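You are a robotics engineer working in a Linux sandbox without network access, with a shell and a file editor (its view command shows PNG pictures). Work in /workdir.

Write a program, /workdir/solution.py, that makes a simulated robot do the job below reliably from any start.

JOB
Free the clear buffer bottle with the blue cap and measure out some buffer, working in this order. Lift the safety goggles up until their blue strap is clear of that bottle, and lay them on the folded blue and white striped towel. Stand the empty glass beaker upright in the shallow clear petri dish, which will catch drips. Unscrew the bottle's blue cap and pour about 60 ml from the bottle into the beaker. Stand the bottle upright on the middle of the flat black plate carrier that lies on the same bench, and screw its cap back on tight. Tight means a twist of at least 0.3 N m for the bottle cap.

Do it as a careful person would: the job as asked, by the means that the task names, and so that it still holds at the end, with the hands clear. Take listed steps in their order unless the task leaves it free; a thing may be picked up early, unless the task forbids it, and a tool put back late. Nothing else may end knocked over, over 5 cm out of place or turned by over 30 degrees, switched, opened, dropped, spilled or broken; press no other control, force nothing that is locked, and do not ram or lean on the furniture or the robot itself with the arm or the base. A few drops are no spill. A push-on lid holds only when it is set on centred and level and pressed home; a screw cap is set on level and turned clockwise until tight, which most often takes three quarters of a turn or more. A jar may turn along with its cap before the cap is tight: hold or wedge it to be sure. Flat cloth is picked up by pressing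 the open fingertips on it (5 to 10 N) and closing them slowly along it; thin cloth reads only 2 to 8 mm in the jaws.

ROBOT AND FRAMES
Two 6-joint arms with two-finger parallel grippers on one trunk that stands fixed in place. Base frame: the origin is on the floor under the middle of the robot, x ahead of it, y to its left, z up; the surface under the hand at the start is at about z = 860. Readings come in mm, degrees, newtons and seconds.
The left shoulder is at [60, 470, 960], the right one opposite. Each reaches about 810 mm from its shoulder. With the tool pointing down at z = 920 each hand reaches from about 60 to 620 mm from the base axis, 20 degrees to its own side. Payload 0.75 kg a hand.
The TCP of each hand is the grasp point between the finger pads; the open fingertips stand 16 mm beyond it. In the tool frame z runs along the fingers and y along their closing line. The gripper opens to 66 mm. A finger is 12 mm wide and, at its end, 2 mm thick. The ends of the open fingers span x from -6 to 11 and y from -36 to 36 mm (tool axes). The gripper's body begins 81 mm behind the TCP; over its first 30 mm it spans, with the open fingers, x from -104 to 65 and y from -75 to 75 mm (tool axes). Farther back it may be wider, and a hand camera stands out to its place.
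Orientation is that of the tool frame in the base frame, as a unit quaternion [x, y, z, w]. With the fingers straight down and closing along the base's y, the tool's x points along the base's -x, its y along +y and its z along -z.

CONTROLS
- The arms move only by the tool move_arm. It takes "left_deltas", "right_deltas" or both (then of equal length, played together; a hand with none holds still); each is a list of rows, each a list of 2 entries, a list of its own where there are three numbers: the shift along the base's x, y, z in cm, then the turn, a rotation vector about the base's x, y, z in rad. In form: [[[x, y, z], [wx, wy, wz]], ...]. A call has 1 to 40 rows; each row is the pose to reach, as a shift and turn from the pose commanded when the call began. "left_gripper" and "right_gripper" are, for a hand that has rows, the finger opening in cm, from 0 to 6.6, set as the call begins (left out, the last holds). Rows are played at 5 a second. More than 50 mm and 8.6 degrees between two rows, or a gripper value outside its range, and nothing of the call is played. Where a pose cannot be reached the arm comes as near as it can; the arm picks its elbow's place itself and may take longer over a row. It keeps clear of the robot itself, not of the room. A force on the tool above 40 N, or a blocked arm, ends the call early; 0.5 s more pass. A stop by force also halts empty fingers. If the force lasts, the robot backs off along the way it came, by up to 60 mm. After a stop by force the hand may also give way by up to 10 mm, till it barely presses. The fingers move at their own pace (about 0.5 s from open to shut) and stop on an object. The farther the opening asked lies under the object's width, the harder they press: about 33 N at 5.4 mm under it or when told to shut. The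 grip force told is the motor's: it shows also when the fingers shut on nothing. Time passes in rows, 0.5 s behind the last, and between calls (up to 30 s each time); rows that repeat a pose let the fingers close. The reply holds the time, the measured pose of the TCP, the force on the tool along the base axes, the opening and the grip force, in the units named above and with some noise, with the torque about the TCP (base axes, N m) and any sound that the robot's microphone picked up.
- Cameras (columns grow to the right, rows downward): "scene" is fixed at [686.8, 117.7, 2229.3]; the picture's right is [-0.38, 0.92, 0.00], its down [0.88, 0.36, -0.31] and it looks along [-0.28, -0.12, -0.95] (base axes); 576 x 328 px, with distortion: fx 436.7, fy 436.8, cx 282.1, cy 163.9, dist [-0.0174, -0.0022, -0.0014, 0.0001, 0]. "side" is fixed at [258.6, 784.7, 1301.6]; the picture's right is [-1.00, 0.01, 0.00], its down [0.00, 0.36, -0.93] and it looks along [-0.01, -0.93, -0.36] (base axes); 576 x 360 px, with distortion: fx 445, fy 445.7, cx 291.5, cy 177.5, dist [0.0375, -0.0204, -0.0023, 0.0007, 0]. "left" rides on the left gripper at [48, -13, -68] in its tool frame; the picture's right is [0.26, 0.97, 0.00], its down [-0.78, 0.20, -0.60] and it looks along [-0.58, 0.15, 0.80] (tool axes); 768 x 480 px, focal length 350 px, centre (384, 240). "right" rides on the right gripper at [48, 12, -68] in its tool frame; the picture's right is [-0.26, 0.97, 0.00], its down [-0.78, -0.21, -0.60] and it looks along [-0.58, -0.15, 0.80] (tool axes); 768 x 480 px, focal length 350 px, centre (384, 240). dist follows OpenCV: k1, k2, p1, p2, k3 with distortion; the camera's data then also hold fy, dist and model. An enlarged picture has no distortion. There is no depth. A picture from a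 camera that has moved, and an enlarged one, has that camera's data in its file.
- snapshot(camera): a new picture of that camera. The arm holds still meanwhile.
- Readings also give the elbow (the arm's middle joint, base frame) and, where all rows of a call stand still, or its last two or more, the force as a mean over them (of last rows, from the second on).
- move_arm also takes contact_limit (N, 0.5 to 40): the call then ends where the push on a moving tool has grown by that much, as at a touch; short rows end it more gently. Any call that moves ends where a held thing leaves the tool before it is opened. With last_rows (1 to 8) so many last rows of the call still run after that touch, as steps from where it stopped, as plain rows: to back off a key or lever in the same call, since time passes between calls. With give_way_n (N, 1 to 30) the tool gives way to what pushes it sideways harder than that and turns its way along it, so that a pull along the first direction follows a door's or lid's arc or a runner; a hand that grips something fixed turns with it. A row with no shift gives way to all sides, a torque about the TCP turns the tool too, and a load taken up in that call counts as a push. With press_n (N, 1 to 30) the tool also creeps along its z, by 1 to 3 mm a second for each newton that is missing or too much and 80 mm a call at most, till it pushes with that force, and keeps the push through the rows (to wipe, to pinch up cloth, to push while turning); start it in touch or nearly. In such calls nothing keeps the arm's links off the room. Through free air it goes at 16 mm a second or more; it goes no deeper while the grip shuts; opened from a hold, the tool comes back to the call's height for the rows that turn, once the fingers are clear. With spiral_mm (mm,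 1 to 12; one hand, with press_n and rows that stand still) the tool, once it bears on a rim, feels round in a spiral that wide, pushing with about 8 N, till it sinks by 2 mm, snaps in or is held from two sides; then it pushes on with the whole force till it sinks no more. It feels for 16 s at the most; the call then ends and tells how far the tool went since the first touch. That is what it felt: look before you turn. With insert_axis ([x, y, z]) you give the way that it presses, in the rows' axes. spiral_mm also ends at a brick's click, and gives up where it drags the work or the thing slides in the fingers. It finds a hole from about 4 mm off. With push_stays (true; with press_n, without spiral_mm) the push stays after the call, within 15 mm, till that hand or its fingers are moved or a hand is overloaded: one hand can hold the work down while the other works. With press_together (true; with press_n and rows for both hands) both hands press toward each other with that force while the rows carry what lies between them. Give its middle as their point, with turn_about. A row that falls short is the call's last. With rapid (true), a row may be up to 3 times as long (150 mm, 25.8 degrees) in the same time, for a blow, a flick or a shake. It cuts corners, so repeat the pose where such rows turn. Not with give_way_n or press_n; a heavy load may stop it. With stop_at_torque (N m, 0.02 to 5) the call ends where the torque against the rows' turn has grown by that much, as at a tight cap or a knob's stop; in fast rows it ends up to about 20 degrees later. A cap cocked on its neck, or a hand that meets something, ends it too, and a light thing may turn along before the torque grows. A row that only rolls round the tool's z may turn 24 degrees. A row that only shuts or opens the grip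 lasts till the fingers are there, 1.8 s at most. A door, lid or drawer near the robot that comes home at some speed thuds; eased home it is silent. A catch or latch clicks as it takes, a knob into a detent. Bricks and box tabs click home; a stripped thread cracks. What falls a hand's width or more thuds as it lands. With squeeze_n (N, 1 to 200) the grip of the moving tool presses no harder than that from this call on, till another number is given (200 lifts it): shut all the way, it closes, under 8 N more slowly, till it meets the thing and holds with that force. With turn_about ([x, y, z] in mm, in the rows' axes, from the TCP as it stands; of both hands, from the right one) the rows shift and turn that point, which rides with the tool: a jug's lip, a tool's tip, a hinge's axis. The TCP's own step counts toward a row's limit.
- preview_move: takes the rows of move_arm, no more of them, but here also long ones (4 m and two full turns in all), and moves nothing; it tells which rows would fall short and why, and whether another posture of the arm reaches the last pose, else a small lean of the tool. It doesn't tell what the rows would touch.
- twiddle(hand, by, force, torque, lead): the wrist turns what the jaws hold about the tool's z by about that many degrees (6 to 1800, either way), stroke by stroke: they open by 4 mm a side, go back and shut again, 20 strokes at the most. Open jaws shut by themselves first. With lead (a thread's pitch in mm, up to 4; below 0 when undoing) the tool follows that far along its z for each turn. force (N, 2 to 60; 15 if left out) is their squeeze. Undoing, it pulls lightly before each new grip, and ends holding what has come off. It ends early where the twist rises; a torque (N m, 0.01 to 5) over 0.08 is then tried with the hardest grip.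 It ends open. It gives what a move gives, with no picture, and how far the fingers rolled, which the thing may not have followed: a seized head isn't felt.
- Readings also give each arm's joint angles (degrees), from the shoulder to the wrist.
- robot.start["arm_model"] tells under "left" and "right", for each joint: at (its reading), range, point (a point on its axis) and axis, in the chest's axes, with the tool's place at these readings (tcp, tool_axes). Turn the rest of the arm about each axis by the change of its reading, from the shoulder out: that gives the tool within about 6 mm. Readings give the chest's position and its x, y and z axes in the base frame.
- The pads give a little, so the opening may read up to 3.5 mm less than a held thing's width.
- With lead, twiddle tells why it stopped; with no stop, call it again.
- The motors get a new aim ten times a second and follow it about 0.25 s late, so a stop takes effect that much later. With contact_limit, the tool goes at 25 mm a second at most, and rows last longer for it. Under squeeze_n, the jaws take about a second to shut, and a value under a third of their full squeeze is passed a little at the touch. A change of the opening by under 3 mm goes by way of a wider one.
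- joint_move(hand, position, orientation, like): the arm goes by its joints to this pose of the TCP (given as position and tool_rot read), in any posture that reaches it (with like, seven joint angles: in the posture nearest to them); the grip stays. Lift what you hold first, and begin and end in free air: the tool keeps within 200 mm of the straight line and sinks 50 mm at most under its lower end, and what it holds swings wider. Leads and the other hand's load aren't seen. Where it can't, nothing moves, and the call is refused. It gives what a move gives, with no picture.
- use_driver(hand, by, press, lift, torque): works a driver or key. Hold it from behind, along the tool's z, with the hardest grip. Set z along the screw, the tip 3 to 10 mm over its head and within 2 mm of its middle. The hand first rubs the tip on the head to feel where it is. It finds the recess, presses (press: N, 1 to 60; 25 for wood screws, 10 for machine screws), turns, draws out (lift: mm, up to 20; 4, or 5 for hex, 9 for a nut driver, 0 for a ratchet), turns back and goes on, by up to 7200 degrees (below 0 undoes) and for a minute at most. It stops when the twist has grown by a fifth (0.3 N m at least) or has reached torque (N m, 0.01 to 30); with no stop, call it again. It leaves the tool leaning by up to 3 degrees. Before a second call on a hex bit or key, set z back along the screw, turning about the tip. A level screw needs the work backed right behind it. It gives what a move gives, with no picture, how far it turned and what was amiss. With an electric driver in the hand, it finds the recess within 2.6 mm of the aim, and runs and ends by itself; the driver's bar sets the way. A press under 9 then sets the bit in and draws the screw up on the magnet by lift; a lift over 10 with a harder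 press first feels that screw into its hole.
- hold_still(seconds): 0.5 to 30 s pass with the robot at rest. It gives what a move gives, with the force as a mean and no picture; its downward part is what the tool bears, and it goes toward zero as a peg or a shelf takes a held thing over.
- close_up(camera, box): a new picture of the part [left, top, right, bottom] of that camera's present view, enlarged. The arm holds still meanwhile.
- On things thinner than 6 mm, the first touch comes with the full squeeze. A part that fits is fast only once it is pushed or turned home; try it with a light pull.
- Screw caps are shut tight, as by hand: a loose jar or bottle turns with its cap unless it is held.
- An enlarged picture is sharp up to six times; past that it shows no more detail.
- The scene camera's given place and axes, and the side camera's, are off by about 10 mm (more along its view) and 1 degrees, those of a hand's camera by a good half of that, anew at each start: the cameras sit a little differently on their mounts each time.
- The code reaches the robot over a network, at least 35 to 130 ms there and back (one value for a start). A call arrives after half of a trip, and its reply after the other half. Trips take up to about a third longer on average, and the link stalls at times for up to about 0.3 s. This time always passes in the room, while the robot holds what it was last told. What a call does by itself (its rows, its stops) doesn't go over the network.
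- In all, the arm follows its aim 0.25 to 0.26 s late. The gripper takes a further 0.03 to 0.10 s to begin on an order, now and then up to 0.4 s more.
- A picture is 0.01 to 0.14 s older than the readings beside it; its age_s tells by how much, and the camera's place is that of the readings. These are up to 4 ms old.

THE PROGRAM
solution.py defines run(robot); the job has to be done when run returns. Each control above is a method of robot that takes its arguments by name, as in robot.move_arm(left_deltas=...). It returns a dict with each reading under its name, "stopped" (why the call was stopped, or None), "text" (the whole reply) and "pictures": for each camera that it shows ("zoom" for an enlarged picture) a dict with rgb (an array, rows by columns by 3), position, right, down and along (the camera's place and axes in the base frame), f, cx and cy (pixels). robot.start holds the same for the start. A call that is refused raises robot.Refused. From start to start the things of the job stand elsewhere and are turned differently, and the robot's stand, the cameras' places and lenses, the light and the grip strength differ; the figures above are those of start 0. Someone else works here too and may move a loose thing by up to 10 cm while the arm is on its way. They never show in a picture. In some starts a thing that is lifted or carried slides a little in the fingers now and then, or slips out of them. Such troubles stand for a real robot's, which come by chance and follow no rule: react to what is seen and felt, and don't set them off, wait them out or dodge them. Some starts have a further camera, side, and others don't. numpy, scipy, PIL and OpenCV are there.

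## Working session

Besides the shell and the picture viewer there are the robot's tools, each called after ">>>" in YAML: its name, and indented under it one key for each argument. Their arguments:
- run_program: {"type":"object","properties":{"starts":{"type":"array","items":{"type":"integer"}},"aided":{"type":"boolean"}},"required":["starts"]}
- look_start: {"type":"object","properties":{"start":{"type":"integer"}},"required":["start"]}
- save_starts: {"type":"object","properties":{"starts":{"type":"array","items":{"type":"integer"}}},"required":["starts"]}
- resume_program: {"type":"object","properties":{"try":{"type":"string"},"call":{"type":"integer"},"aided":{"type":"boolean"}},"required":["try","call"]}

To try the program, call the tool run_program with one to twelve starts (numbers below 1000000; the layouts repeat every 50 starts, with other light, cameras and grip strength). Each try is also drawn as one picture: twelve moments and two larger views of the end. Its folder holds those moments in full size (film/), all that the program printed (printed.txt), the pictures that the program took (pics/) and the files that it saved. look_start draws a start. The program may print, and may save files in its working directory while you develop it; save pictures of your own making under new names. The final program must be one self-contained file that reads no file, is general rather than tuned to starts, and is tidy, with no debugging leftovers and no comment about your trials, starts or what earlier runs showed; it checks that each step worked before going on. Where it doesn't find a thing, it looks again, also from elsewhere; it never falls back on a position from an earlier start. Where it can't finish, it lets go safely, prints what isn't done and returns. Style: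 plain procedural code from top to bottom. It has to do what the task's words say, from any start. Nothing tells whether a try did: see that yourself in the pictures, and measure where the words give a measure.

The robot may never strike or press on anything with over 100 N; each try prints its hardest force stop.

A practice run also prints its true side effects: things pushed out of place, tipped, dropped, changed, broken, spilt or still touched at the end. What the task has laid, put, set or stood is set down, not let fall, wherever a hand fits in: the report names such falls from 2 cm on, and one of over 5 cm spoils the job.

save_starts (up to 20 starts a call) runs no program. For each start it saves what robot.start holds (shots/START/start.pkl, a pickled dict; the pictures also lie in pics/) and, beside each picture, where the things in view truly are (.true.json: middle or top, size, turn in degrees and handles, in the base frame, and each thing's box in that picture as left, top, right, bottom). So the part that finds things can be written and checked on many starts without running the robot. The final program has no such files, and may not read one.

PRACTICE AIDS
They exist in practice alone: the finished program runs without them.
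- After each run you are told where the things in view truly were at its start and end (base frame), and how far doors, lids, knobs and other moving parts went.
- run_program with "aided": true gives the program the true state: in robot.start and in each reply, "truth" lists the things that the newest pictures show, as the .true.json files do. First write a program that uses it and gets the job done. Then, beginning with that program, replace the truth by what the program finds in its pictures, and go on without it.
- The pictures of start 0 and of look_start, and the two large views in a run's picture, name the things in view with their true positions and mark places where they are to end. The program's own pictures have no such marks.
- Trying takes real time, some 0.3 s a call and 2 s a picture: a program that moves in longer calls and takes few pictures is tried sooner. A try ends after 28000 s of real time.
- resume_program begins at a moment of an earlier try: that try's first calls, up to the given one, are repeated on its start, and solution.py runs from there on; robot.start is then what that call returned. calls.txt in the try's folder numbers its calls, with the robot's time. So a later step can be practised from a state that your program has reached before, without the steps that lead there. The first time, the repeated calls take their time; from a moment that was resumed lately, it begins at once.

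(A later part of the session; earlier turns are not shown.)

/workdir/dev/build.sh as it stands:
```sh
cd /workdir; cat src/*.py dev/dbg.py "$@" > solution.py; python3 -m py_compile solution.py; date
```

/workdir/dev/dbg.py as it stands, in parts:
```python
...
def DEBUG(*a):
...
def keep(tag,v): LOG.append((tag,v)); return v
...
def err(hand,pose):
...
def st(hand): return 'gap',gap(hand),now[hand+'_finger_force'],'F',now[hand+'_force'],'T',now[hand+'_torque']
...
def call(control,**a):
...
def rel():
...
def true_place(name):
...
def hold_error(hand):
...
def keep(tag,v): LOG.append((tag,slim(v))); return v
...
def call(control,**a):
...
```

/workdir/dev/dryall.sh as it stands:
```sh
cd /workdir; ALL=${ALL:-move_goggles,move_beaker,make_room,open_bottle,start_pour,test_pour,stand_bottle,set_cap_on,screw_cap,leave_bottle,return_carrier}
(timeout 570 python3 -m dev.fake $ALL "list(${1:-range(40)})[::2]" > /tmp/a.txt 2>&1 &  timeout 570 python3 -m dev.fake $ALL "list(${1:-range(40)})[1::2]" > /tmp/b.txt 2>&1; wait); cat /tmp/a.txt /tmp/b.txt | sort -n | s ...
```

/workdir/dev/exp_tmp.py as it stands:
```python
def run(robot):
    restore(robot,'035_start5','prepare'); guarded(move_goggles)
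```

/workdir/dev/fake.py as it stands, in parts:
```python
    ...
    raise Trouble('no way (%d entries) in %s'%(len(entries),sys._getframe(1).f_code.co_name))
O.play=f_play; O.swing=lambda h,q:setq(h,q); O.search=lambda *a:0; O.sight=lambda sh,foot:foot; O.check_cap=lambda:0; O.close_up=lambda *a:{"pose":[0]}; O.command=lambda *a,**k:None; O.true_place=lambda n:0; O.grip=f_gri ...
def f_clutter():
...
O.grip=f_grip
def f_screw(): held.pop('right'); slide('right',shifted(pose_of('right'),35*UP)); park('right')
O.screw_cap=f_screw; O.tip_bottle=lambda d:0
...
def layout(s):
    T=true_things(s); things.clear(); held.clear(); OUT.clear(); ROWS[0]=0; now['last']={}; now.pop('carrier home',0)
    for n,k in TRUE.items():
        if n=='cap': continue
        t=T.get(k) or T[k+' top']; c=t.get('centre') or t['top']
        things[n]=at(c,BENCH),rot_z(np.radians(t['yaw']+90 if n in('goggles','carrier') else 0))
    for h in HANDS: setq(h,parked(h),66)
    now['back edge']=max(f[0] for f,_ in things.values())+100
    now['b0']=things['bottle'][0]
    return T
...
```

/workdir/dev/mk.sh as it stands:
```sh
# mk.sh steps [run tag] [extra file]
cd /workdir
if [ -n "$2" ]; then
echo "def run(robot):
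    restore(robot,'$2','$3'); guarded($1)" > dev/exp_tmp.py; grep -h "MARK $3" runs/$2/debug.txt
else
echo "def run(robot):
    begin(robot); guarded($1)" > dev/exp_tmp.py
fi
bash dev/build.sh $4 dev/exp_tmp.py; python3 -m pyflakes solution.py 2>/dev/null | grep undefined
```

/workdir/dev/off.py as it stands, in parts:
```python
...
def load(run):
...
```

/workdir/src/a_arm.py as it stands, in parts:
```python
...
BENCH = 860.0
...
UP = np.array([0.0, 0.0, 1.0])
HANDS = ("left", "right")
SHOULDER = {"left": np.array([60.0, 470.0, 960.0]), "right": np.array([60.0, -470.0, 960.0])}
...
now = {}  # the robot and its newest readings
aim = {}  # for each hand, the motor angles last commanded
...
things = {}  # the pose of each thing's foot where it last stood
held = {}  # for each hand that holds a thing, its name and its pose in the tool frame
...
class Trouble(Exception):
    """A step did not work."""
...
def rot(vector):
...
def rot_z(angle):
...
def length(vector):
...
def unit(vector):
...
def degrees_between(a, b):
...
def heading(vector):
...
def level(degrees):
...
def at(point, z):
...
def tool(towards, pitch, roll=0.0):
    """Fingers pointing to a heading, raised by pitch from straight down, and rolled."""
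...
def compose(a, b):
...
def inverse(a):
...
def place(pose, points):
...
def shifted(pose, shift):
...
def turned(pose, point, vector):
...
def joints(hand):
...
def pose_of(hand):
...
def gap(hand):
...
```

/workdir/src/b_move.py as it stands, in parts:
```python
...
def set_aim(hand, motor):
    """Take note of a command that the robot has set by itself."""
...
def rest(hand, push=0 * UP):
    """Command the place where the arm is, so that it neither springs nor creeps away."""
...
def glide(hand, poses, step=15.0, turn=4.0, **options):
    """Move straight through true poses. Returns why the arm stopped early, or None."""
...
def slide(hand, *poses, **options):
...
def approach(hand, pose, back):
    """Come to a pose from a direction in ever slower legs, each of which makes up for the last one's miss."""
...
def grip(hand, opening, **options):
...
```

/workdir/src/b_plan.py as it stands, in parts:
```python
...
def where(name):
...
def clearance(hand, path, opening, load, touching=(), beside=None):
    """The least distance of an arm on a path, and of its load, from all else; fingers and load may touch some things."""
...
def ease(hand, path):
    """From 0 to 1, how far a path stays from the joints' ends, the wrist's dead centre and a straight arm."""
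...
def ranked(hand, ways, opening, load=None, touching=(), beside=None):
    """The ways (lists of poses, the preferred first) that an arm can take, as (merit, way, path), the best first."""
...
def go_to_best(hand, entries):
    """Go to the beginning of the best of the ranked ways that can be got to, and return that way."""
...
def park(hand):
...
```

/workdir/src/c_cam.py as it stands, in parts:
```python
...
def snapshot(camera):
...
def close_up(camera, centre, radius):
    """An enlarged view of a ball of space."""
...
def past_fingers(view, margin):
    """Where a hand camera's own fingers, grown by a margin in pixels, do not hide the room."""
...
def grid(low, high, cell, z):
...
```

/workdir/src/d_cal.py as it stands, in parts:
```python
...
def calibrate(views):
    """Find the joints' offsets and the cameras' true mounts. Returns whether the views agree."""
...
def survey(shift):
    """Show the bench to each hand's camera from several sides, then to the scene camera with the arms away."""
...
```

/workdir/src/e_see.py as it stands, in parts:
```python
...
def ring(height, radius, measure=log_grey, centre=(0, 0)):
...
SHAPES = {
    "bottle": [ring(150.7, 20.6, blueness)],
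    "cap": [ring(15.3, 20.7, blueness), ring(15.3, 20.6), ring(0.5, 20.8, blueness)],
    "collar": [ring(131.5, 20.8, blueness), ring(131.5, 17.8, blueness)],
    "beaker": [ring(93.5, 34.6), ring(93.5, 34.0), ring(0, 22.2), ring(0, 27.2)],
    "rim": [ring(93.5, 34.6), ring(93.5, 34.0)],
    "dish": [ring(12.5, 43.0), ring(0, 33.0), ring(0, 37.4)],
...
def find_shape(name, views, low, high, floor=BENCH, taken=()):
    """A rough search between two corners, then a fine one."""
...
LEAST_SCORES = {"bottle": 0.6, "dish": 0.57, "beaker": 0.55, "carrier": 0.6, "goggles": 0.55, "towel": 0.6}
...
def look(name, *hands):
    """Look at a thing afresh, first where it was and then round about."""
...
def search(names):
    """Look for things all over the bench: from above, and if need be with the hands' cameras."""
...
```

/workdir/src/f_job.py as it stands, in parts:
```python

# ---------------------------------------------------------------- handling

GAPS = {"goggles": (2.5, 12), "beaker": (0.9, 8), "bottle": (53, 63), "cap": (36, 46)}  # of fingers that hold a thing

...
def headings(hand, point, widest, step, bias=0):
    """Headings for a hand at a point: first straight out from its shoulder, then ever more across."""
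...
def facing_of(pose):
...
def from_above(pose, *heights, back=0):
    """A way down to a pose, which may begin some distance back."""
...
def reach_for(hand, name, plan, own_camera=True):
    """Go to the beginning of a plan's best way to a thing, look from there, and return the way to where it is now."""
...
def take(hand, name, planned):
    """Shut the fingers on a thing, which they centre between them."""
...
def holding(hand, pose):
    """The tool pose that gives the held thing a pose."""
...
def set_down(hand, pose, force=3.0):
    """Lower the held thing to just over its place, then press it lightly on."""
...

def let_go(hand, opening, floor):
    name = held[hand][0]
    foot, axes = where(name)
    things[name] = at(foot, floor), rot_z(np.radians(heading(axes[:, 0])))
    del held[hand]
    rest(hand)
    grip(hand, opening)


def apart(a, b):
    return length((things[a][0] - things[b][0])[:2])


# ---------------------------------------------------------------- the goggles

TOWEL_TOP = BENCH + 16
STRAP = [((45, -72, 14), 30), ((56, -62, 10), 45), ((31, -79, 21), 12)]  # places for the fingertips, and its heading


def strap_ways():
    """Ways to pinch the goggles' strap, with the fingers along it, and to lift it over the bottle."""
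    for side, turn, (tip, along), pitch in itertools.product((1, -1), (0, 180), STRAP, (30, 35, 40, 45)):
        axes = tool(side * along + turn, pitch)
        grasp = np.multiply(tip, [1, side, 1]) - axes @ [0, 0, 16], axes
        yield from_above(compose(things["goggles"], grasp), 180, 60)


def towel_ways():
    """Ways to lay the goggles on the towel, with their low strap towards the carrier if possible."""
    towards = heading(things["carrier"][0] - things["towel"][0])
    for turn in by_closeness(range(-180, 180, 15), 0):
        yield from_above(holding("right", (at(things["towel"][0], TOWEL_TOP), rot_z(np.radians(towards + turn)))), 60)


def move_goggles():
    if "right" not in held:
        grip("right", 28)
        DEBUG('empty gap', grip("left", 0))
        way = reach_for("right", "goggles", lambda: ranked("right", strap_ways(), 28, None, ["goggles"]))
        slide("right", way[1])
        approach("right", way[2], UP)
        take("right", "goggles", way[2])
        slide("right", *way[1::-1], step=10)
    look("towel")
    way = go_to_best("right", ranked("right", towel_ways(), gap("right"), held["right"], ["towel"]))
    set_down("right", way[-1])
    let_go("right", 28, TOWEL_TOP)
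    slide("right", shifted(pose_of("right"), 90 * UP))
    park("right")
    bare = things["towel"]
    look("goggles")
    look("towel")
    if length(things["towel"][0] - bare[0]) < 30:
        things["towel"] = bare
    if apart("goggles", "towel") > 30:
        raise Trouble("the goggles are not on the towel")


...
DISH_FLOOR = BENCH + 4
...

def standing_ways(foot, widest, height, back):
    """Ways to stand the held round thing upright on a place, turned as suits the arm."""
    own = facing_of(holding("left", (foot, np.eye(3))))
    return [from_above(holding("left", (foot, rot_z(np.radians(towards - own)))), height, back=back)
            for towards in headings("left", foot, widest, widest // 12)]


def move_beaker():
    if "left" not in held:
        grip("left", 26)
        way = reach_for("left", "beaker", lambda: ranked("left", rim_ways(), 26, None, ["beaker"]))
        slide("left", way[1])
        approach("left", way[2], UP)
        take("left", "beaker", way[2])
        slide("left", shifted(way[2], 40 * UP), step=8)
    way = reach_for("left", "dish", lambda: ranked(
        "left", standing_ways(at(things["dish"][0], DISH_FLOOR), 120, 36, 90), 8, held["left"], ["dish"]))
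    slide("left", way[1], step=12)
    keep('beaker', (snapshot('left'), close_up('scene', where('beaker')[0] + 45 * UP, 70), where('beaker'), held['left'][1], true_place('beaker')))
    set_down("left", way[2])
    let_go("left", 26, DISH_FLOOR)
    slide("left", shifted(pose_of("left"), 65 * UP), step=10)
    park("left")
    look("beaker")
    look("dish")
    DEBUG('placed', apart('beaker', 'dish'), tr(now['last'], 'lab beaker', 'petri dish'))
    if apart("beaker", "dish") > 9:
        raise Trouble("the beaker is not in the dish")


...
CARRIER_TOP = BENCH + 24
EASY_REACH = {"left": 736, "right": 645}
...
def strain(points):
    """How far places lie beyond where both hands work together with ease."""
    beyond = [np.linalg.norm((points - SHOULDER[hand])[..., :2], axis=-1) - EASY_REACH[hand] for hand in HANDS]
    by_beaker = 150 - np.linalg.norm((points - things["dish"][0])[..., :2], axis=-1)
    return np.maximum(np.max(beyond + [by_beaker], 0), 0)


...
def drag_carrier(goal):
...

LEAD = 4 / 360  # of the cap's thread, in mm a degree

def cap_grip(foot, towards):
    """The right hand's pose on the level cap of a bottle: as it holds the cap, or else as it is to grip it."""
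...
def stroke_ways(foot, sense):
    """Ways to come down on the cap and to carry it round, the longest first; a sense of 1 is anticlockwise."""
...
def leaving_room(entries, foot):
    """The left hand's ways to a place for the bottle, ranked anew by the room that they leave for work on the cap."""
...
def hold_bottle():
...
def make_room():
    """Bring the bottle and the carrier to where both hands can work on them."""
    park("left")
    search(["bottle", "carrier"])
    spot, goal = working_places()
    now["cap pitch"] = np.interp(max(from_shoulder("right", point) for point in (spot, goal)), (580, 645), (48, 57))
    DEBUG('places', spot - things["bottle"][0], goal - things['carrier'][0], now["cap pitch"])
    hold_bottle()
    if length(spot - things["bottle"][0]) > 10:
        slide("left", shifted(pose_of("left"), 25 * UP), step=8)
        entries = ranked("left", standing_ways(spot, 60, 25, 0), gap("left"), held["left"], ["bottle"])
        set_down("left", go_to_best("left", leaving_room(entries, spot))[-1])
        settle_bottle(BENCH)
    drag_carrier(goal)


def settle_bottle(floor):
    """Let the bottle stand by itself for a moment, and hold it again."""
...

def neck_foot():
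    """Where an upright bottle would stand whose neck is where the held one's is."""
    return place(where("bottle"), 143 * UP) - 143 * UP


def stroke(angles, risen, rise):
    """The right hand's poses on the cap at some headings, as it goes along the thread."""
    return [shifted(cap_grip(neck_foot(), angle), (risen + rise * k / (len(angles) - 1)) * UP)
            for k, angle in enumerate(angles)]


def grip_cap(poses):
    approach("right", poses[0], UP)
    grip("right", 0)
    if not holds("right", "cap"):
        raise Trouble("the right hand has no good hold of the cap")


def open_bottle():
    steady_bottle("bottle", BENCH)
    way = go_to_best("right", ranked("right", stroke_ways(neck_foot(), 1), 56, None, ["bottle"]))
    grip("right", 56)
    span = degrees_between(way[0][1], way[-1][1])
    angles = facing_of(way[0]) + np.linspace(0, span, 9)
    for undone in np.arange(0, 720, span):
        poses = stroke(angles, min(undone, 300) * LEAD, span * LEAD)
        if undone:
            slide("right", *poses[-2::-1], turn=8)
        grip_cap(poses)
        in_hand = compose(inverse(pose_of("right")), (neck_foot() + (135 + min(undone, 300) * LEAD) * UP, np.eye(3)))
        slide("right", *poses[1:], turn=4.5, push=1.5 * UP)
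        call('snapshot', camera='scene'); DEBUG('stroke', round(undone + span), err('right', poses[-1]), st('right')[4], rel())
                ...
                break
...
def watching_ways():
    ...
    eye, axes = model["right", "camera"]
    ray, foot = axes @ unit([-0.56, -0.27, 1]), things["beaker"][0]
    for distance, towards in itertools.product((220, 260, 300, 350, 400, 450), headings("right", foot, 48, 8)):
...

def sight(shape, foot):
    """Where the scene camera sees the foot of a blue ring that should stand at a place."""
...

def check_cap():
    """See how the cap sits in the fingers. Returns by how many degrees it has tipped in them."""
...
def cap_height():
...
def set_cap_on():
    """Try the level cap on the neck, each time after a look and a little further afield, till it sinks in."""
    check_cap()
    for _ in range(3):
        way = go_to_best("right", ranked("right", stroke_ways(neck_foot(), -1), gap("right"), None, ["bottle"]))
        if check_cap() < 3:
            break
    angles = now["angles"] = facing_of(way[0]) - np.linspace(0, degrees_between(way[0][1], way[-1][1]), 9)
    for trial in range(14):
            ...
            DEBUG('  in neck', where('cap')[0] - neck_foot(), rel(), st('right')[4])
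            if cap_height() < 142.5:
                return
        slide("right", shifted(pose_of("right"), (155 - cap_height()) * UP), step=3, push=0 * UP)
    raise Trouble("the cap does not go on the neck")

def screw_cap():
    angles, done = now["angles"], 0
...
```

View /tmp/m.png

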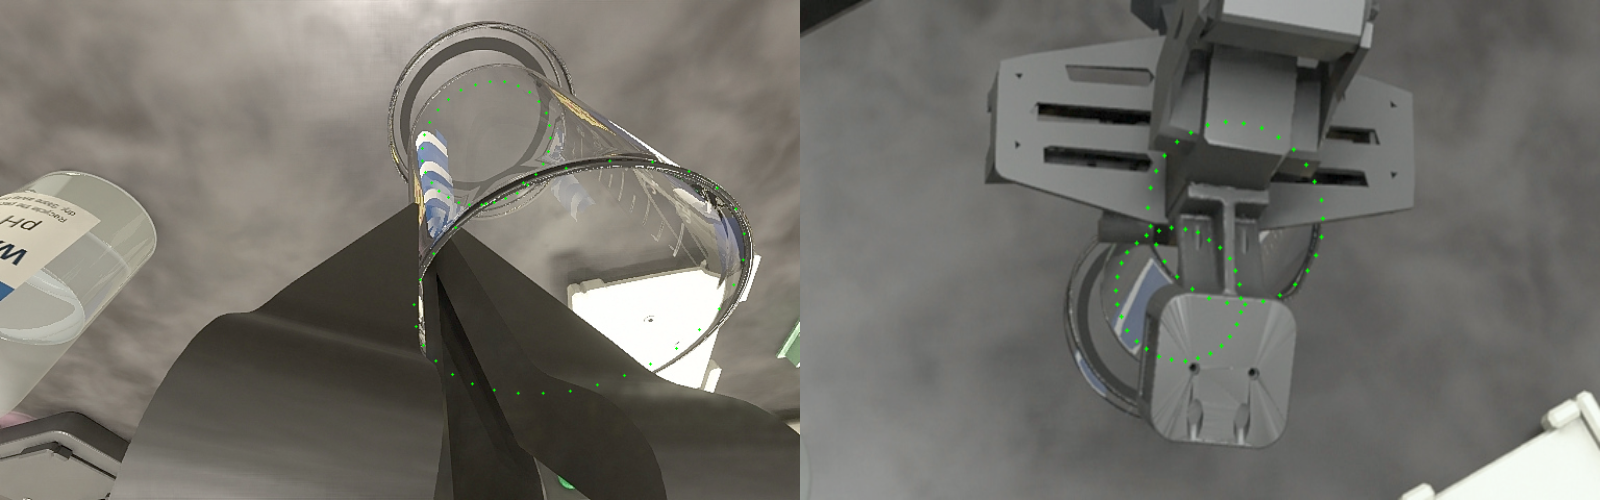

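```bash
cd /workdir && mkdir -p old/src_c6a && cp src/*.py old/src_c6a/ && python3 - <<'E'
s=open('src/f_job.py').read()
def rep(a,b,cnt=1):
    global s
    assert a in s,a
    s=s.replace(a,b,cnt)
def between(a,b,new):
    global s
    i=s.index(a); j=s.index(b,i) if b else len(s)
    s=s[:i]+new+s[j:]
rep('"goggles": (2.5, 12), "beaker": (0.9, 8)','"goggles": (1.5, 12), "beaker": (0.9, 8)')
between('def let_go','def apart','''def let_go(hand, opening, floor):
    name = held[hand][0]
    foot, axes = where(name)
    things[name] = at(foot, floor), rot_z(np.radians(heading(axes[:, 0])))
    del held[hand]
    rest(hand)
    grip(hand, opening)


def standing_ways(hand, foot, widest, height, back):
    """Ways to stand the held thing upright on a place, turned as suits the arm."""
    own = facing_of(holding(hand, (foot, np.eye(3))))
    return [from_above(holding(hand, (foot, rot_z(np.radians(towards - own)))), height, back=back)
            for towards in headings(hand, foot, widest, widest // 12)]


def sight(shape, foot, camera="scene"):
    """Where a camera sees the foot of a round shape that should stand at a place."""
    view = close_up(camera, foot + SHAPES[shape][0][0][0] * UP, 50)
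    view["clear"] = past_fingers(view, 6).astype(np.float32)
    score, middle, _ = find_shape(shape, [view], foot[:2] - 15, foot[:2] + 15, foot[2])
    keep('sight', (shape, view, foot)); DEBUG('sight', shape, round(score, 2), middle - foot, middle, true_place({'cap': 'cap', 'base': 'beaker'}.get(shape, 'bottle')))
    if score < 0.4:
        raise Trouble(f"the {shape} is not to be seen")
    return middle


''')
between('STRAP = [','def towel_ways','''STRAP_GRIP, STRAP_HEADING = np.array([52.0, -63.0, 28.5]), 42  # in the goggles' frame


def strap_ways():
    """Ways to pinch the goggles' strap, with the fingers along it and leaning outward, and to lift it over the bottle."""
    for side, turn, pitch, raised in itertools.product((1, -1), (0, 180), (24, 30), (0, 10, 20)):
        point, along = STRAP_GRIP * [1, side, 1], side * STRAP_HEADING
        lean = rot(np.radians(15 * side) * level(along))
        poses = [(point + height * UP, lean @ tool(along + turn, pitch + more))
                 for height, more in ((175 + raised, raised), (60, 0), (0, 0))]
        yield [compose(things["goggles"], pose) for pose in poses]


''')
between('def move_goggles','    look("towel")\n    way','''def move_goggles():
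    if "right" not in held:
        grip("right", 40)
        way = reach_for("right", "goggles", lambda: ranked("right", strap_ways(), 40, None, ["goggles"]), own_camera=False)
        slide("right", way[1])
        approach("right", way[2], UP)
        closing = way[2][1][:, 1]
        things["goggles"] = turned(things["goggles"], way[2][0], np.cross(at(closing, 0), closing))
        take("right", "goggles", way[2])
        slide("right", *way[1::-1], step=10)
''')
rep('let_go("right", 28, TOWEL_TOP)','let_go("right", 34, TOWEL_TOP)')
between('def standing_ways(foot','def move_beaker','')
between('        "left", standing_ways(at(things["dish"][0], DISH_FLOOR)','    let_go("left", 26','''        "left", standing_ways("left", at(things["dish"][0], DISH_FLOOR), 120, 36, 90), 8, held["left"], ["dish"]))
    foot = where("beaker")[0]
    keep('beaker', (snapshot('left'), where('beaker'), true_place('beaker'))); DEBUG(hold_error('left'))
    slip = sight("base", foot, "left") - foot
    slide("left", shifted(way[1], -slip), step=12)
    set_down("left", shifted(way[2], -slip))
    if (pose_of("left")[0] - way[2][0])[2] > 6:
        slide("left", shifted(way[1], -slip), step=8)
        put_aside("left")
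        raise Trouble("the beaker does not sink into the dish")
''')
rep('''def apart(a, b):''','''def withdraw(hand):
    """Open an empty hand, raise it till it is free, and park it."""
    grip(hand, min(gap(hand) + 16, 66))
    for _ in range(6):
        if clearance(hand, [joints(hand)], gap(hand), None) < 15:
            slide(hand, shifted(pose_of(hand), 30 * UP), step=10)
    park(hand)


def put_aside(hand):
    """Stand the held thing on the nearest free part of the bench's front."""
    here = where(held[hand][0])[0]
    for spot in sorted(grid((300, -400), (460, 420), 40, BENCH).reshape(-1, 3), key=lambda spot: length(spot - here)):
        entries = ranked(hand, standing_ways(hand, spot, 60, 40, 0)[::3], gap(hand), held[hand], ["bench"])
        if entries and entries[0][0] > 0.4:
            set_down(hand, go_to_best(hand, entries)[-1])
            let_go(hand, gap(hand), BENCH)
            return withdraw(hand)
    raise Trouble("there is no free place on the bench")


def apart(a, b):''')
rep('''    park("left")
    search(["bottle", "carrier"])
''','''    if "left" in held:
        put_aside("left")
    search(["bottle", "carrier"])
''')
rep('standing_ways(spot, 60, 25, 0), gap("left"), held["left"], ["bottle"])','standing_ways("left", spot, 60, 25, 0), gap("left"), held["left"], ["bench"])')
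between('def neck_foot','def grip_cap','''def neck_foot():
    """Where an upright bottle would stand whose neck is where the held one's is."""
    return place(where("bottle"), 143 * UP) - 143 * UP


def steady_bottle(shape):
    """Press the held bottle lightly on what it stands on, and see exactly where it is."""
    rest("left", -4 * UP)
    things["bottle"] = sight(shape, at(neck_foot(), things["bottle"][0][2])), np.eye(3)
    held["left"] = "bottle", compose(inverse(pose_of("left")), things["bottle"])


def stroke(angles, risen, rise):
    """The right hand's poses on the cap at some headings, as it goes along the thread."""
    return [shifted(cap_grip(things["bottle"][0], angle), (risen + rise * k / (len(angles) - 1)) * UP)
            for k, angle in enumerate(angles)]


''')
between('def open_bottle','# -------','''def comes_off(pose):
    """Pull lightly on the gripped cap, and tell whether it follows."""
    before = pose_of("right")[0] - neck_foot()
    slide("right", shifted(pose, 15 * UP), step=3, push=0 * UP)
    DEBUG('pull', pose_of("right")[0] - neck_foot() - before, st('right')[4])
    if (pose_of("right")[0] - neck_foot() - before)[2] > 8.5:
        return True
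    slide("right", pose, push=0 * UP)
    return False


def unscrew_cap(at_least):
    """Undo the cap stroke by stroke, and from some degrees on try whether it is free."""
    hold_bottle()
    steady_bottle("bottle")
    way = go_to_best("right", ranked("right", stroke_ways(neck_foot(), 1), 56, None, ["bottle"]))
    grip("right", 56)
    span = degrees_between(way[0][1], way[-1][1])
    angles = facing_of(way[0]) + np.linspace(0, span, 9)
    for undone in np.arange(0, 600, span):
        risen = min(undone, THREAD) * LEAD
        poses = stroke(angles, risen, span * LEAD)
        if undone:
            grip("right", 54)
            slide("right", *poses[-2::-1], turn=8)
        grip_cap(poses)
        in_hand = compose(inverse(pose_of("right")), (neck_foot() + (135 + risen) * UP, np.eye(3)))
        now["cap loosened"] = True
        slide("right", *poses[1:], turn=4.5, push=1.5 * UP)
        call('snapshot', camera='scene'); DEBUG('stroke', round(undone + span), err('right', poses[-1]), st('right')[4], rel())
        if undone + span >= at_least and comes_off(poses[-1]):
            held["right"] = "cap", in_hand
            return slide("right", way[-1], step=8)
    raise Trouble("the cap does not come off")


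def open_bottle():
    if "right" not in held:
        unscrew_cap(0 if "cap loosened" in now else THREAD - 30)
    DEBUG('cap', hold_error('right'))
    park("right")


''')
rep('LEAD = 4 / 360  # of the cap\'s thread, in mm a degree','THREAD, LEAD = 290, 4 / 360  # the cap\'s thread in degrees, and in mm a degree')
rep('unit([-0.56, -0.27, 1])','unit([-0.56, -0.33, 1])')
between('def sight(shape, foot):','def check_cap','''# ---------------------------------------------------------------- closing the bottle

def stand_bottle():
    def plan():
        foot = at(things["carrier"][0], CARRIER_TOP)
        ways = standing_ways("left", foot, 36, 25, 100)
        return leaving_room(ranked("left", ways, gap("left"), held["left"], ["carrier"]), foot)

    way = reach_for("left", "carrier", plan, own_camera=False)
    slide("left", way[1])
    set_down("left", way[2])
    settle_bottle(CARRIER_TOP)
    steady_bottle("collar")
    centre_bottle("collar")


def centre_bottle(shape):
    """Shift the held bottle till it stands on the carrier's middle."""
    for _ in range(3):
        if apart("bottle", "carrier") < 5:
            return
        goal = shifted(pose_of("left"), at(things["carrier"][0] - things["bottle"][0], 0))
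        slide("left", shifted(pose_of("left"), 12 * UP), shifted(goal, 12 * UP), step=4)
        set_down("left", goal)
        steady_bottle(shape)
    raise Trouble("the bottle does not stay on the carrier's middle")


''')
rep('''angles = now["angles"] = facing_of(way[0])''','angles = facing_of(way[0])')
rep('''            if cap_height() < 142.5:
                return
''','''            if cap_height() < 142.5:
                return angles
''')
rep('''each time after a look and a little further afield, till it sinks in."""''','''each time after a look and a little further afield, till it sinks in.

    Returns the headings of a stroke that begins there.
    """''')
between('def screw_cap',None,'''def screw_cap(angles):
    """Screw the cap down stroke by stroke, till a fresh grip can turn it no further."""
    span, done, part = angles[0] - angles[-1], 0, 0
    while done < 2 * THREAD:
        poses = stroke(angles, max(THREAD - done, 0) * LEAD, -span * LEAD)
        if "right" not in held:
            grip("right", 54)
            slide("right", *poses[int(part / span * (len(poses) - 1))::-1], turn=8)
            grip_cap(poses)
        held.pop("right", None)
        stopped = glide("right", poses[1:], turn=3, push=-3 * UP, stop_at_torque=0.5)
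        part = min(degrees_between(pose_of("right")[1], poses[0][1]), span)
        done += part
        call('snapshot', camera='scene'); DEBUG('screw', round(done), err('right', poses[-1]), st('right')[6], st('left')[6], rel())
        if stopped and "torque" not in stopped:
            raise Trouble(f"the right arm was {stopped}")
        if stopped and part < 12:
            if done < THREAD / 2:
                raise Trouble("the cap sticks on the neck")
            return
    raise Trouble("the cap does not get tight")


def close_bottle():
    if "right" not in held:
        unscrew_cap(0)
    screw_cap(set_cap_on())
    grip("right", 56)
    slide("right", shifted(pose_of("right"), 35 * UP), step=8)
    park("right")


def leave_bottle():
    hold_bottle()
    steady_bottle("bottle")
    centre_bottle("bottle")
    let_go("left", 66, CARRIER_TOP)
    slide("left", *from_above(pose_of("left"), 65, back=70)[1::-1], step=10)
    park("left")
    look("bottle")
    if apart("bottle", "carrier") > 12:
        raise Trouble("the bottle is not on the carrier's middle")


def return_carrier():
    """Draw the carrier, and the bottle on it, back to about where it lay."""
    back = now.get("carrier home", things["carrier"][0]) - things["carrier"][0]
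    if length(back) > 28:
        drag_carrier(things["carrier"][0] + back - 10 * unit(back))
        look("bottle")
        DEBUG('end', apart('bottle', 'carrier'), true_place('bottle'), true_place('carrier'))


# ---------------------------------------------------------------- the job

def prepare():
    for shift in ([0, 0, 0], [30, -20, 15]):
        if calibrate(survey(np.array(shift, float))):
            for hand in HANDS:
                set_aim(hand, aim[hand])
            search(LEAST_SCORES)
            now["back edge"] = max(foot[0] for foot, _ in things.values()) + 100
            return
    raise Trouble("the cameras' pictures of the bench do not agree")
''')
open('src/f_job.py','w').write(s)
s=open('src/e_see.py').read()
rep('''    "rim": [''','''    "base": [ring(0, 22.2), ring(0, 27.2)],
    "rim": [''')
open('src/e_see.py','w').write(s)
s=open('dev/fake.py').read()
rep('O.sight=lambda sh,foot:foot','O.sight=lambda sh,foot,c=0:foot')
rep("def f_screw(): held.pop('right'); slide('right',shifted(pose_of('right'),35*UP)); park('right')","def f_screw(a): held.pop('right')")
rep("now.pop('carrier home',0)","now.pop('carrier home',0); now.pop('cap loosened',0)")
open('dev/fake.py','w').write(s)
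E
sed -i 's/set_cap_on,screw_cap/close_bottle/' dev/dryall.sh; ALL=move_goggles bash dev/dryall.sh | cut -d' ' -f1,4- | tr '\n' ';'; bash dev/dryall.sh "[0,4,38,9]"
```

```text
0 gogg .35|move 1.00;1 gogg .35 e.4|move 1.00;2 gogg .35|move 1.00;3 gogg .34 e.4|move 1.00;4 gogg .34 e.4|move 1.00;5 gogg .35|move 1.00;6 gogg .35|move 1.00;7 gogg .35|move 1.00;8 gogg .35|move 1.00;9 gogg .35|move 1.00;10 gogg .35|move 1.00;11 gogg .35|move 1.00;12 gogg .35|move 1.00;13 gogg .35 e.5|move 1.00;14 gogg .35|move 1.00;15 gogg .35|move 1.00;16 gogg .35|move 1.00;17 gogg .35|move 1.00;18 gogg .35|move 1.00;19 gogg .35|move 1.00;20 gogg .35 e.5|move 1.00;21 gogg .35|move 1.00;22 gogg .35|move 1.00;23 gogg .35|move 1.00;24 gogg .35|move 1.00;25 gogg .35|move 1.00;26 gogg .35|move 1.00;27 gogg .35 e.4|move 1.00;28 gogg .35 e.9|move 1.00;29 gogg .35 e.4|move 1.00;30 gogg .35|move 1.00;31 gogg .35|move 1.00;32 gogg .35|move 1.00;33 gogg .35|move 1.00;34 gogg .35|move 1.00;35 gogg .35 e.9|move 1.00;36 gogg .34 e.4|move 1.00;37 gogg .35|move 1.00;38 gogg .35 e.4|move 1.00;39 gogg .35|move 1.00;0 7s 286s  goal [-60   0]|bott .76|carr .99|unsc .41 e.7|star .83|star 1.00|carr .64 e.8|set_ .71|carr 1.00
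4 7s 315s spot [-30 -15] goal [-72 156]|bott .79|make .65|carr .65 e.6|unsc .43 e.6|star .83|star .82 e.9|carr .55 e.8|set_ .45 e.8|carr .02
9 6s 298s  goal [  0 168]|bott .69|carr .81 e.8|unsc .54 e.7|star .83|star 1.00|carr .40 e.7|set_ .16 e.4|carr .99
38 4s 251s spot [-15   0] goal [0 0]|bott .33|make .40|unsc .06 e.1|star .80 e.9|star 1.00|carr .47 e.7|set_ .42 e.8
```

```bash
cd /workdir && cat > dev/x.py <<'E'
from dev.fake import *
import dev.fake as F
_r=O.ranked
def rk(hand,ways,opening,load=None,touching=(),beside=None):
    r=_r(hand,ways,opening,load,touching,beside); n=sys._getframe(1).f_code.co_name
    if r and r[0][0]<.3 and n not in('merit','drag_ways','leaving_room'):
        p=r[0][2]; print('  ',n,len(r),round(r[0][0],2),'ease',round(ease(hand,p),2),np.degrees(p).min(0).round(),np.degrees(p).max(0).round(),why(hand,p,opening,load,touching,beside),round(facing_of(r[0][1][0])),'left facing',round(facing_of(pose_of('left'))))
    return r
O.ranked=rk
dry([getattr(O,n) for n in 'move_goggles,move_beaker,make_room,open_bottle,start_pour,test_pour,stand_bottle,close_bottle,leave_bottle,return_carrier'.split(',')],eval(sys.argv[1]))
E
timeout 200 python3 -m dev.x "[4,38,9,28,35]"
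```

```text
   <lambda> 1 0.02 ease 1 [  8.  25.  69.  52.  40. -93.] [ 26.  41.  91.  59.  60. -76.] [('goggles', 0), ('goggles', 1), ('goggles', 5)] 72 left facing 64
4 7s 315s spot [-30 -15] goal [-72 156] | bott:l m0.79 e1.0 | make:l m0.65 e1.0 | carr:r m0.65 e0.6 | unsc:r m0.43 e0.6 | star:l m0.83 e1.0 | star:r m0.82 e0.9 | carr:l m0.55 e0.8 | set_:r m0.45 e0.8 | carr:r m0.02 e1.0
   unscrew_cap 1 0.06 ease 0.09 [ 48.  27.  36.  41.  28. -78.] [ 56.  48.  77.  55.  76. -50.] [('arm', 3), ('bottle', 38), ('bottle', 48)] 80 left facing -11
38 4s 251s spot [-15   0] goal [0 0] | bott:l m0.33 e1.0 | make:l m0.40 e1.0 | unsc:r m0.06 e0.1 | star:l m0.80 e0.9 | star:r m1.00 e1.0 | carr:l m0.47 e0.7 | set_:r m0.42 e0.8
   set_cap_on 4 0.16 ease 0.43 [ 25.  23.  46.  26.  27. -74.] [ 35.  39.  78.  52.  70. -32.] [('arm', 5), ('wall', 25), ('bottle', 37)] 87 left facing -36
9 7s 298s spot [0 0] goal [  0 168] | bott:l m0.69 e1.0 | carr:r m0.81 e0.8 | unsc:r m0.54 e0.7 | star:l m0.83 e1.0 | star:r m1.00 e1.0 | carr:l m0.40 e0.7 | set_:r m0.16 e0.4 | carr:r m0.99 e1.0
   <genexpr> 3 0.26 ease 0.35 [-39.  36.  44.   0.  88. -84.] [-34.  39.  55.   0.  98. -79.] [('beaker', 54), ('dish', 58), ('base', 80)] 45 left facing 64
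   <genexpr> 3 0.27 ease 0.35 [-36.  36.  44.  -0.  88.  79.] [-31.  39.  55.  -0.  98.  84.] [('dish', 58), ('beaker', 60), ('bottle', 78)] -115 left facing 64
   <lambda> 3 0.26 ease 1 [ 25.  12.  91. -49.  28.  47.] [ 61.  25. 105. -31.  52.  88.] [('goggles', 8), ('goggles', 11), ('goggles', 15)] -1 left facing 64
28 8s 319s spot [ 0 45] goal [-144  156] | bott:l m0.65 e1.0 | make:l m0.79 e1.0 | carr:r m0.97 e1.0 | unsc:r m0.34 e0.7 | star:l m0.83 e1.0 | star:r m1.00 e1.0 | carr:l m0.55 e0.7 | set_:r m0.75 e1.0 | carr:r m0.26 e1.0
   set_cap_on 6 0.29 ease 0.5 [ 24.  20.  48.  31.  34. -77.] [ 32.  37.  81.  50.  76. -41.] [('arm', 10), ('bottle', 33), ('bottle', 46)] -267 left facing -38
35 8s 315s spot [-60  30] goal [-120  168] | bott:l m0.81 e0.9 | make:l m0.92 e1.0 | carr:r m0.90 e1.0 | unsc:r m0.61 e0.9 | star:l m0.83 e1.0 | star:r m1.00 e1.0 | carr:l m0.44 e0.7 | set_:r m0.29 e0.5 | carr:r m0.94 e1.0
```

```bash
cd /workdir && python3 - <<'E'
s=open('src/f_job.py').read()
a='''    beyond = [np.linalg.norm((points - SHOULDER[hand])[..., :2], axis=-1) - EASY_REACH[hand] for hand in HANDS]
    by_beaker = 150 - np.linalg.norm((points - things["dish"][0])[..., :2], axis=-1)
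    return np.maximum(np.max(beyond + [by_beaker], 0), 0)
'''
b='''    def distance(a, b):
        return np.linalg.norm((a - b)[..., :2], axis=-1)

    beyond = [distance(points, SHOULDER[hand]) - EASY_REACH[hand] for hand in HANDS]
    left_hand = points + (SHOULDER["left"] - points) * 85 / distance(points, SHOULDER["left"])[..., None]
    by_beaker = [150 - distance(points, things["dish"][0]), 128 - distance(left_hand, things["dish"][0])]
    return np.maximum(np.max(beyond + by_beaker, 0), 0)
'''
assert a in s
open('src/f_job.py','w').write(s.replace(a,b))
E
time bash dev/dryall.sh | sed 's/|star .8[0-9]\( e.[0-9]\)*|/|/' | cut -d' ' -f1,4-
```

```text
0 spot [-15 -15] goal [-60   0]|bott .74|make .97|carr .99|unsc .59 e.9|star 1.00|carr .63 e.8|set_ .69 e.9|carr 1.00
1 spot [-15   0] goal [-72 -12]|bott .80|make .76|carr .28 e.8|unsc .50 e.8|star .86|carr .59|set_ .45 e.6|carr .75 e.8
2  goal [0 0]|bott .67|unsc .55|star .87|carr .51 e.9|set_ .46 e.7
3 spot [-15 -30] goal [-24  24]|bott .70|make .77|carr .99|unsc .43 e.8|star .67|carr .53 e.7|set_ .57 e.8|carr .79 e.9
4 spot [-30 -15] goal [-72 156]|bott .79|make .65|carr .65 e.6|unsc .43 e.6|star .82 e.9|carr .55 e.8|set_ .45 e.8|carr .02
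5  goal [-84  96]|bott 1.00|carr 1.00|unsc .55 e.9|star .93|carr .63 e.7|set_ .70 e.9|carr 1.00
6  goal [-36   0]|bott .63|carr .87 e.9|unsc .47 e.8|star 1.00|carr .55 e.9|set_ .48 e.9|carr .94
7  goal [-36 108]|bott 1.00|carr 1.00|unsc .55 e.9|star .99|carr .64 e.7|set_ .85|carr 1.00
8  goal [-36  48]|bott 1.00|carr 1.00|unsc .55 e.9|star .93|carr .61 e.7|set_ .61|carr .98
9  goal [  0 168]|bott .69|carr .81 e.8|unsc .54 e.7|star 1.00|carr .40 e.7|set_ .16 e.4|carr .99
10  goal [-108  108]|bott 1.00|carr .95|unsc .77|star 1.00|carr .64 e.8|set_ .86|carr .96
11  goal [-48   0]|bott .69|carr .88 e.9|unsc .57 e.8|star 1.00|carr .59 e.8|set_ .47 e.7|carr .96
12  goal [-24   0]|bott 1.00|carr .95|unsc .77|star 1.00|carr .51 e.7|set_ .44 e.8
13  goal [-84  96]|bott .85|carr 1.00|unsc .42 e.6|star .93|carr .46 e.7|set_ .70 e.9|carr .49 e.7
14  goal [-24 108]|bott 1.00|carr 1.00|unsc .66|star .93|carr .63 e.7|set_ .69 e.9|carr .81 e.8
15 spot [ 0 15] goal [-72  72]|bott 1.00|make 1.00|carr 1.00|unsc .48 e.7|star .86|carr .63 e.7|set_ .69 e.8|carr .88
16  goal [-36 120]|bott 1.00|carr .98|unsc .55 e.9|star .80|carr .64 e.7|set_ .84 e.9|carr .89
17  goal [-36  12]|bott 1.00|carr 1.00|unsc .66 e.8|star 1.00|carr .62 e.7|set_ .61|carr .85
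18  goal [-24  24]|bott 1.00|carr 1.00|unsc .55 e.9|star .96|carr .63 e.7|set_ .69 e.9|carr .87
19  goal [-48  48]|bott .96|carr 1.00|unsc .50 e.7|star 1.00|carr .64 e.7|set_ .83 e.9|carr .50 e.7
20 spot [-15   0] goal [-84  36]|bott .77|make .85|carr .99|unsc .43 e.7|star 1.00|carr .62 e.8|set_ .65 e.9|carr 1.00
21  goal [-48 168]|bott 1.00|carr 1.00|unsc .52 e.8|star .93|carr .62 e.8|set_ .62|carr .48 e.9
22 spot [-45  30] goal [-120  180]|bott .94|make 1.00|carr .85|unsc .82|star 1.00|carr .64 e.7|set_ .85|carr .80
23  goal [-36   0]|bott .69|carr .89 e.9|unsc .55|star .87|carr .55|set_ .49 e.9|carr 1.00
24  goal [-24  12]|bott 1.00|carr 1.00|unsc .55 e.9|star .87|carr .64 e.7|set_ .84
25  goal [-108   84]|bott 1.00|carr 1.00|unsc .55 e.9|star .87|carr .61 e.7|set_ .90|carr .66 e.7
26 spot [-60  30] goal [-108   96]|bott .94|make 1.00|carr .93|unsc .87|star 1.00|carr .63 e.8|set_ .70|carr .87
27 spot [-15   0] goal [-48  48]|bott .80|make .76|carr 1.00|unsc .50 e.8|star .78|carr .49 e.7|set_ .74 e.9|carr .76
28 spot [ 0 45] goal [-144  156]|bott .65|make .79|carr .97|unsc .34 e.7|star 1.00|carr .55 e.7|set_ .75|carr .26
29 spot [-15   0] goal [-36  72]|bott .80|make .76|carr 1.00|unsc .50 e.8|star .87|carr .44 e.7|set_ .66|carr .89
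30  goal [-84   0]|bott .71|carr .44 e.4|unsc .53 e.7|star .86|carr .56 e.8|set_ .57 e.8|carr .91
31  goal [-36  84]|bott 1.00|carr 1.00|unsc .66 e.7|star 1.00|carr .45 e.7|set_ .35 e.5|carr .96
32  goal [0 0]|bott 1.00|unsc .55 e.9|star .93|carr .51 e.7|set_ .57 e.8
33  goal [-48  12]|bott .96|carr 1.00|unsc .50 e.7|star 1.00|carr .63 e.7|set_ .69 e.9|carr .97
34  goal [-36 -24]|bott .69|carr .78|unsc .55|star 1.00|carr .52 e.7|set_ .45 e.6|carr .42 e.5
35 spot [-60  30] goal [-120  168]|bott .81 e.9|make .92|carr .90|unsc .61 e.9|star 1.00|carr .44 e.7|set_ .29 e.5|carr .94
36 spot [-15 -30] goal [-48  84]|bott .70|make .77|carr .85 e.8|unsc .43 e.8|star .73|carr .54 e.8|set_ .56 e.8|carr .45
37  goal [-60 192]|bott 1.00|carr .98|unsc .77|star 1.00|carr .52 e.7|set_ .44 e.8|carr 1.00
38 spot [ 15 -45] goal [0 0]|bott .33|make .58|unsc .44 e.6|star 1.00|carr .47 e.7|set_ .42 e.8
39  goal [-24  24]|bott 1.00|carr 1.00|unsc .66|star .93|carr .63 e.7|set_ .69|carr 1.00
real	2m22.362s
user	4m38.334s
sys	0m0.512s
```

```bash
cd /workdir && bash dev/mk.sh prepare,move_goggles,move_beaker,make_room,open_bottle,start_pour,test_pour,stand_bottle,close_bottle,leave_bottle,return_carrier; cat > dev/sum.sh <<'E'
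# sum.sh run [pattern]: the lines of a run's debug file that matter
cd /workdir; for d in runs/$1*; do echo "== $d"; grep -a -E "${2:-Trouble|Error|MISS|STOP|SLID|NOTE|take|pull|screw|placed|end |sight|cap in|slope|retry}" $d/debug.txt | cut -c1-${W:-200}; done
E
```

```text
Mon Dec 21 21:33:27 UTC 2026
```

>>> run_program:
  starts: [38]
  aided: true

```text
start 38: the program ran to its end; ended at 112 s after 68 calls; force stops 0; side effects: goggles is still touched; picture: runs/037_start38/film.png
truly, at the start (base frame, mm): safety goggles middle [365.0, 100.0, 897.0], turned -90.0 degrees; blotting towel top [327.0, -160.0, 876.0], turned 111.0 degrees; lab beaker middle [229.0, 365.0, 907.0], turned 100.0 degrees; petri dish top [329.0, 248.0, 864.0], turned 1.0 degrees; buffer bottle middle [375.0, 100.0, 934.0], turned -90.0 degrees; bench carrier top [569.0, -69.0, 884.0], turned -69.0 degrees; bottle cap middle [375.0, 100.0, 1003.0], turned -90.0 degrees; petri dish middle [329.0, 248.0, 867.0], turned 1.0 degrees; teaching block middle [550.0, -560.0, 877.0], turned -82.0 degrees; plate lid middle [570.0, 220.0, 872.0], turned -6.0 degrees; plate nest middle [570.0, 410.0, 872.0], turned -90.0 degrees; blotting towel middle [327.0, -160.0, 868.0], turned 111.0 degrees; microplate middle [570.0, 220.0, 867.0], turned -6.0 degrees; incubator door middle [728.0, -477.0, 1034.0], turned to 0.0 degrees (shut 0.0, open 115.0)
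truly, at the end (base frame, mm): safety goggles middle [371.0, 101.0, 1093.0], turned -95.0 degrees; blotting towel top [327.0, -160.0, 876.0], turned 111.0 degrees; lab beaker middle [229.0, 365.0, 907.0], turned 100.0 degrees; petri dish top [329.0, 248.0, 864.0], turned 1.0 degrees; buffer bottle middle [376.0, 100.0, 934.0], turned -91.0 degrees; bench carrier top [569.0, -69.0, 884.0], turned -69.0 degrees; bottle cap middle [376.0, 100.0, 1003.0], turned -91.0 degrees; plate carrier middle [574.0, -67.0, 875.0], turned -69.0 degrees; blotting towel middle [327.0, -160.0, 868.0], turned 111.0 degrees; petri dish middle [329.0, 248.0, 867.0], turned 1.0 degrees; plate lid middle [570.0, 220.0, 872.0], turned -6.0 degrees; microplate middle [570.0, 220.0, 867.0], turned -6.0 degrees; bench plate reader open key middle [671.0, -228.0, 1042.0], slid to -0.0 (shut 0.0, open 3.0); bench plate reader read key middle [671.0, -234.0, 945.0], slid to -0.0 (shut 0.0, open 3.0); bench plate reader tray middle [775.0, -77.0, 924.0], slid to 0.0 (shut 0.0, open 190.0); plate nest middle [570.0, 410.0, 872.0], turned -90.0 degrees
truly, parts that move: incubator door turns from 0 (shut) to 115 (open) degrees: 0 at the start, 0 to 0 on the way, 0 at the end; barcode scan key slides from 0 (shut) to 3 (open) mm: -0 at the start, -0 to -0 on the way, -0 at the end; bench plate reader open key slides from 0 (shut) to 3 (open) mm: -0 at the start, -0 to -0 on the way, -0 at the end; bench plate reader read key slides from 0 (shut) to 3 (open) mm: -0 at the start, -0 to -0 on the way, -0 at the end; bench plate reader tray slides from 0 (shut) to 190 (open) mm: 0 at the start, 0 to 0 on the way, 0 at the end; dispenser wash key slides from 0 (shut) to 3 (open) mm: -0 at the start,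 -0 to -0 on the way, -0 at the end; dispenser fill key slides from 0 (shut) to 3 (open) mm: -0 at the start, -0 to -0 on the way, -0 at the end; incubator power switch turns from -22 (shut) to 22 (open) degrees: 22 at the start, 22 to 22 on the way, 22 at the end
```

```bash
cd /workdir && tail -n +22 runs/037_start38/debug.txt | cut -c1-220; python3 -m dev.v9 037_start38 look
```

```text
    t=_time.process_time(); s(); DEBUG('cpu',round(_time.process_time()-t,1)); mark(s.__name__)
                            ~^^
  File "solution.py", line 1124, in move_goggles
    look("towel")
    ~~~~^^^^^^^^^
  File "solution.py", line 913, in look
    raise Trouble(f"the {name} is not to be seen")
<run_path>.Trouble: the towel is not to be seen
Traceback (most recent call last):
  File "/workdir/dev/v9.py", line 2, in <module>
    L=load(sys.argv[1]); ims=[bgr(v) for t,v in L if t in sys.argv[2].split(',')]
                              ~~~^^^
  File "/workdir/dev/off.py", line 14, in bgr
    def bgr(v,g=.7): return np.ascontiguousarray((255*(v['rgb'][...,::-1]/255.)**g).astype(np.uint8))
                                                       ~^^^^^^^
TypeError: tuple indices must be integers or slices, not str
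```

View /tmp/m.png

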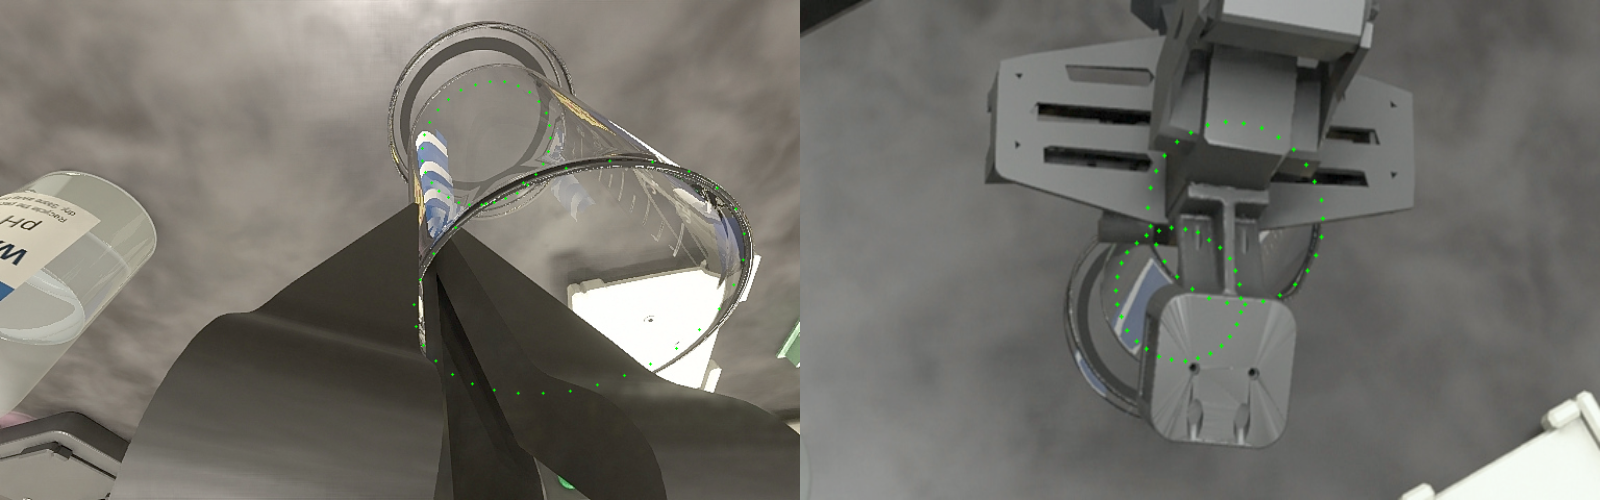

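```bash
cd /workdir && grep -a -v "^ \|cal " runs/037_start38/debug.txt | tail -n +8 | cut -c1-200; cat > dev/v9.py <<'E'
from dev.off import *
def views(x):
    if isinstance(x,dict): return [x] if 'rgb' in x else []
    return [v for y in x for v in views(y)] if isinstance(x,(list,tuple)) else []
def mont(ims,w=560):
    cols=1680//w if len(ims)>4 else 2
    ims=[cv2.resize(i,(w,int(w*.6)),interpolation=cv2.INTER_AREA) for i in ims]; ims+=[0*ims[0]]*(-len(ims)%cols)
    cv2.imwrite('/tmp/m.png',np.vstack([np.hstack(ims[k:k+cols]) for k in range(0,len(ims),cols)]))
if __name__=='__main__':
    L=load(sys.argv[1]); ims=[bgr(v) for t,x in L if t in sys.argv[2].split(',') for v in views(x)]
    mont([ims[i] for i in eval(sys.argv[3])] if len(sys.argv)>3 else ims,int(sys.argv[4]) if len(sys.argv)>4 else 560)
E
python3 -m dev.v9 037_start38 look
```

```text
[58] cpu 31.5
[58] MARK prepare call 57
[98] locate goggles 0.8 [363.74 101.67 860.  ] 355.0 ['scene'] true ([365.0, 100.0, 897.0], -90.0, 1)
[108] take goggles 4.6 [ 0.4 -1.3 -2.5 -0.2  0.3  0.2] true-model [3.  3.2 2.6] tilt true 16 model 14.3
[112] locate towel 0.23 [ 364.26 -188.74  860.  ] -68.1985855102539 ['scene'] true ([327.0, -160.0, 868.0], 111.0, 0)
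[112] locate towel 0.23 [ 363.64 -189.18  860.  ] -68.19859313964844 ['scene'] true ([327.0, -160.0, 868.0], 111.0, 0)
[112] Traceback (most recent call last):
<run_path>.Trouble: the towel is not to be seen
```

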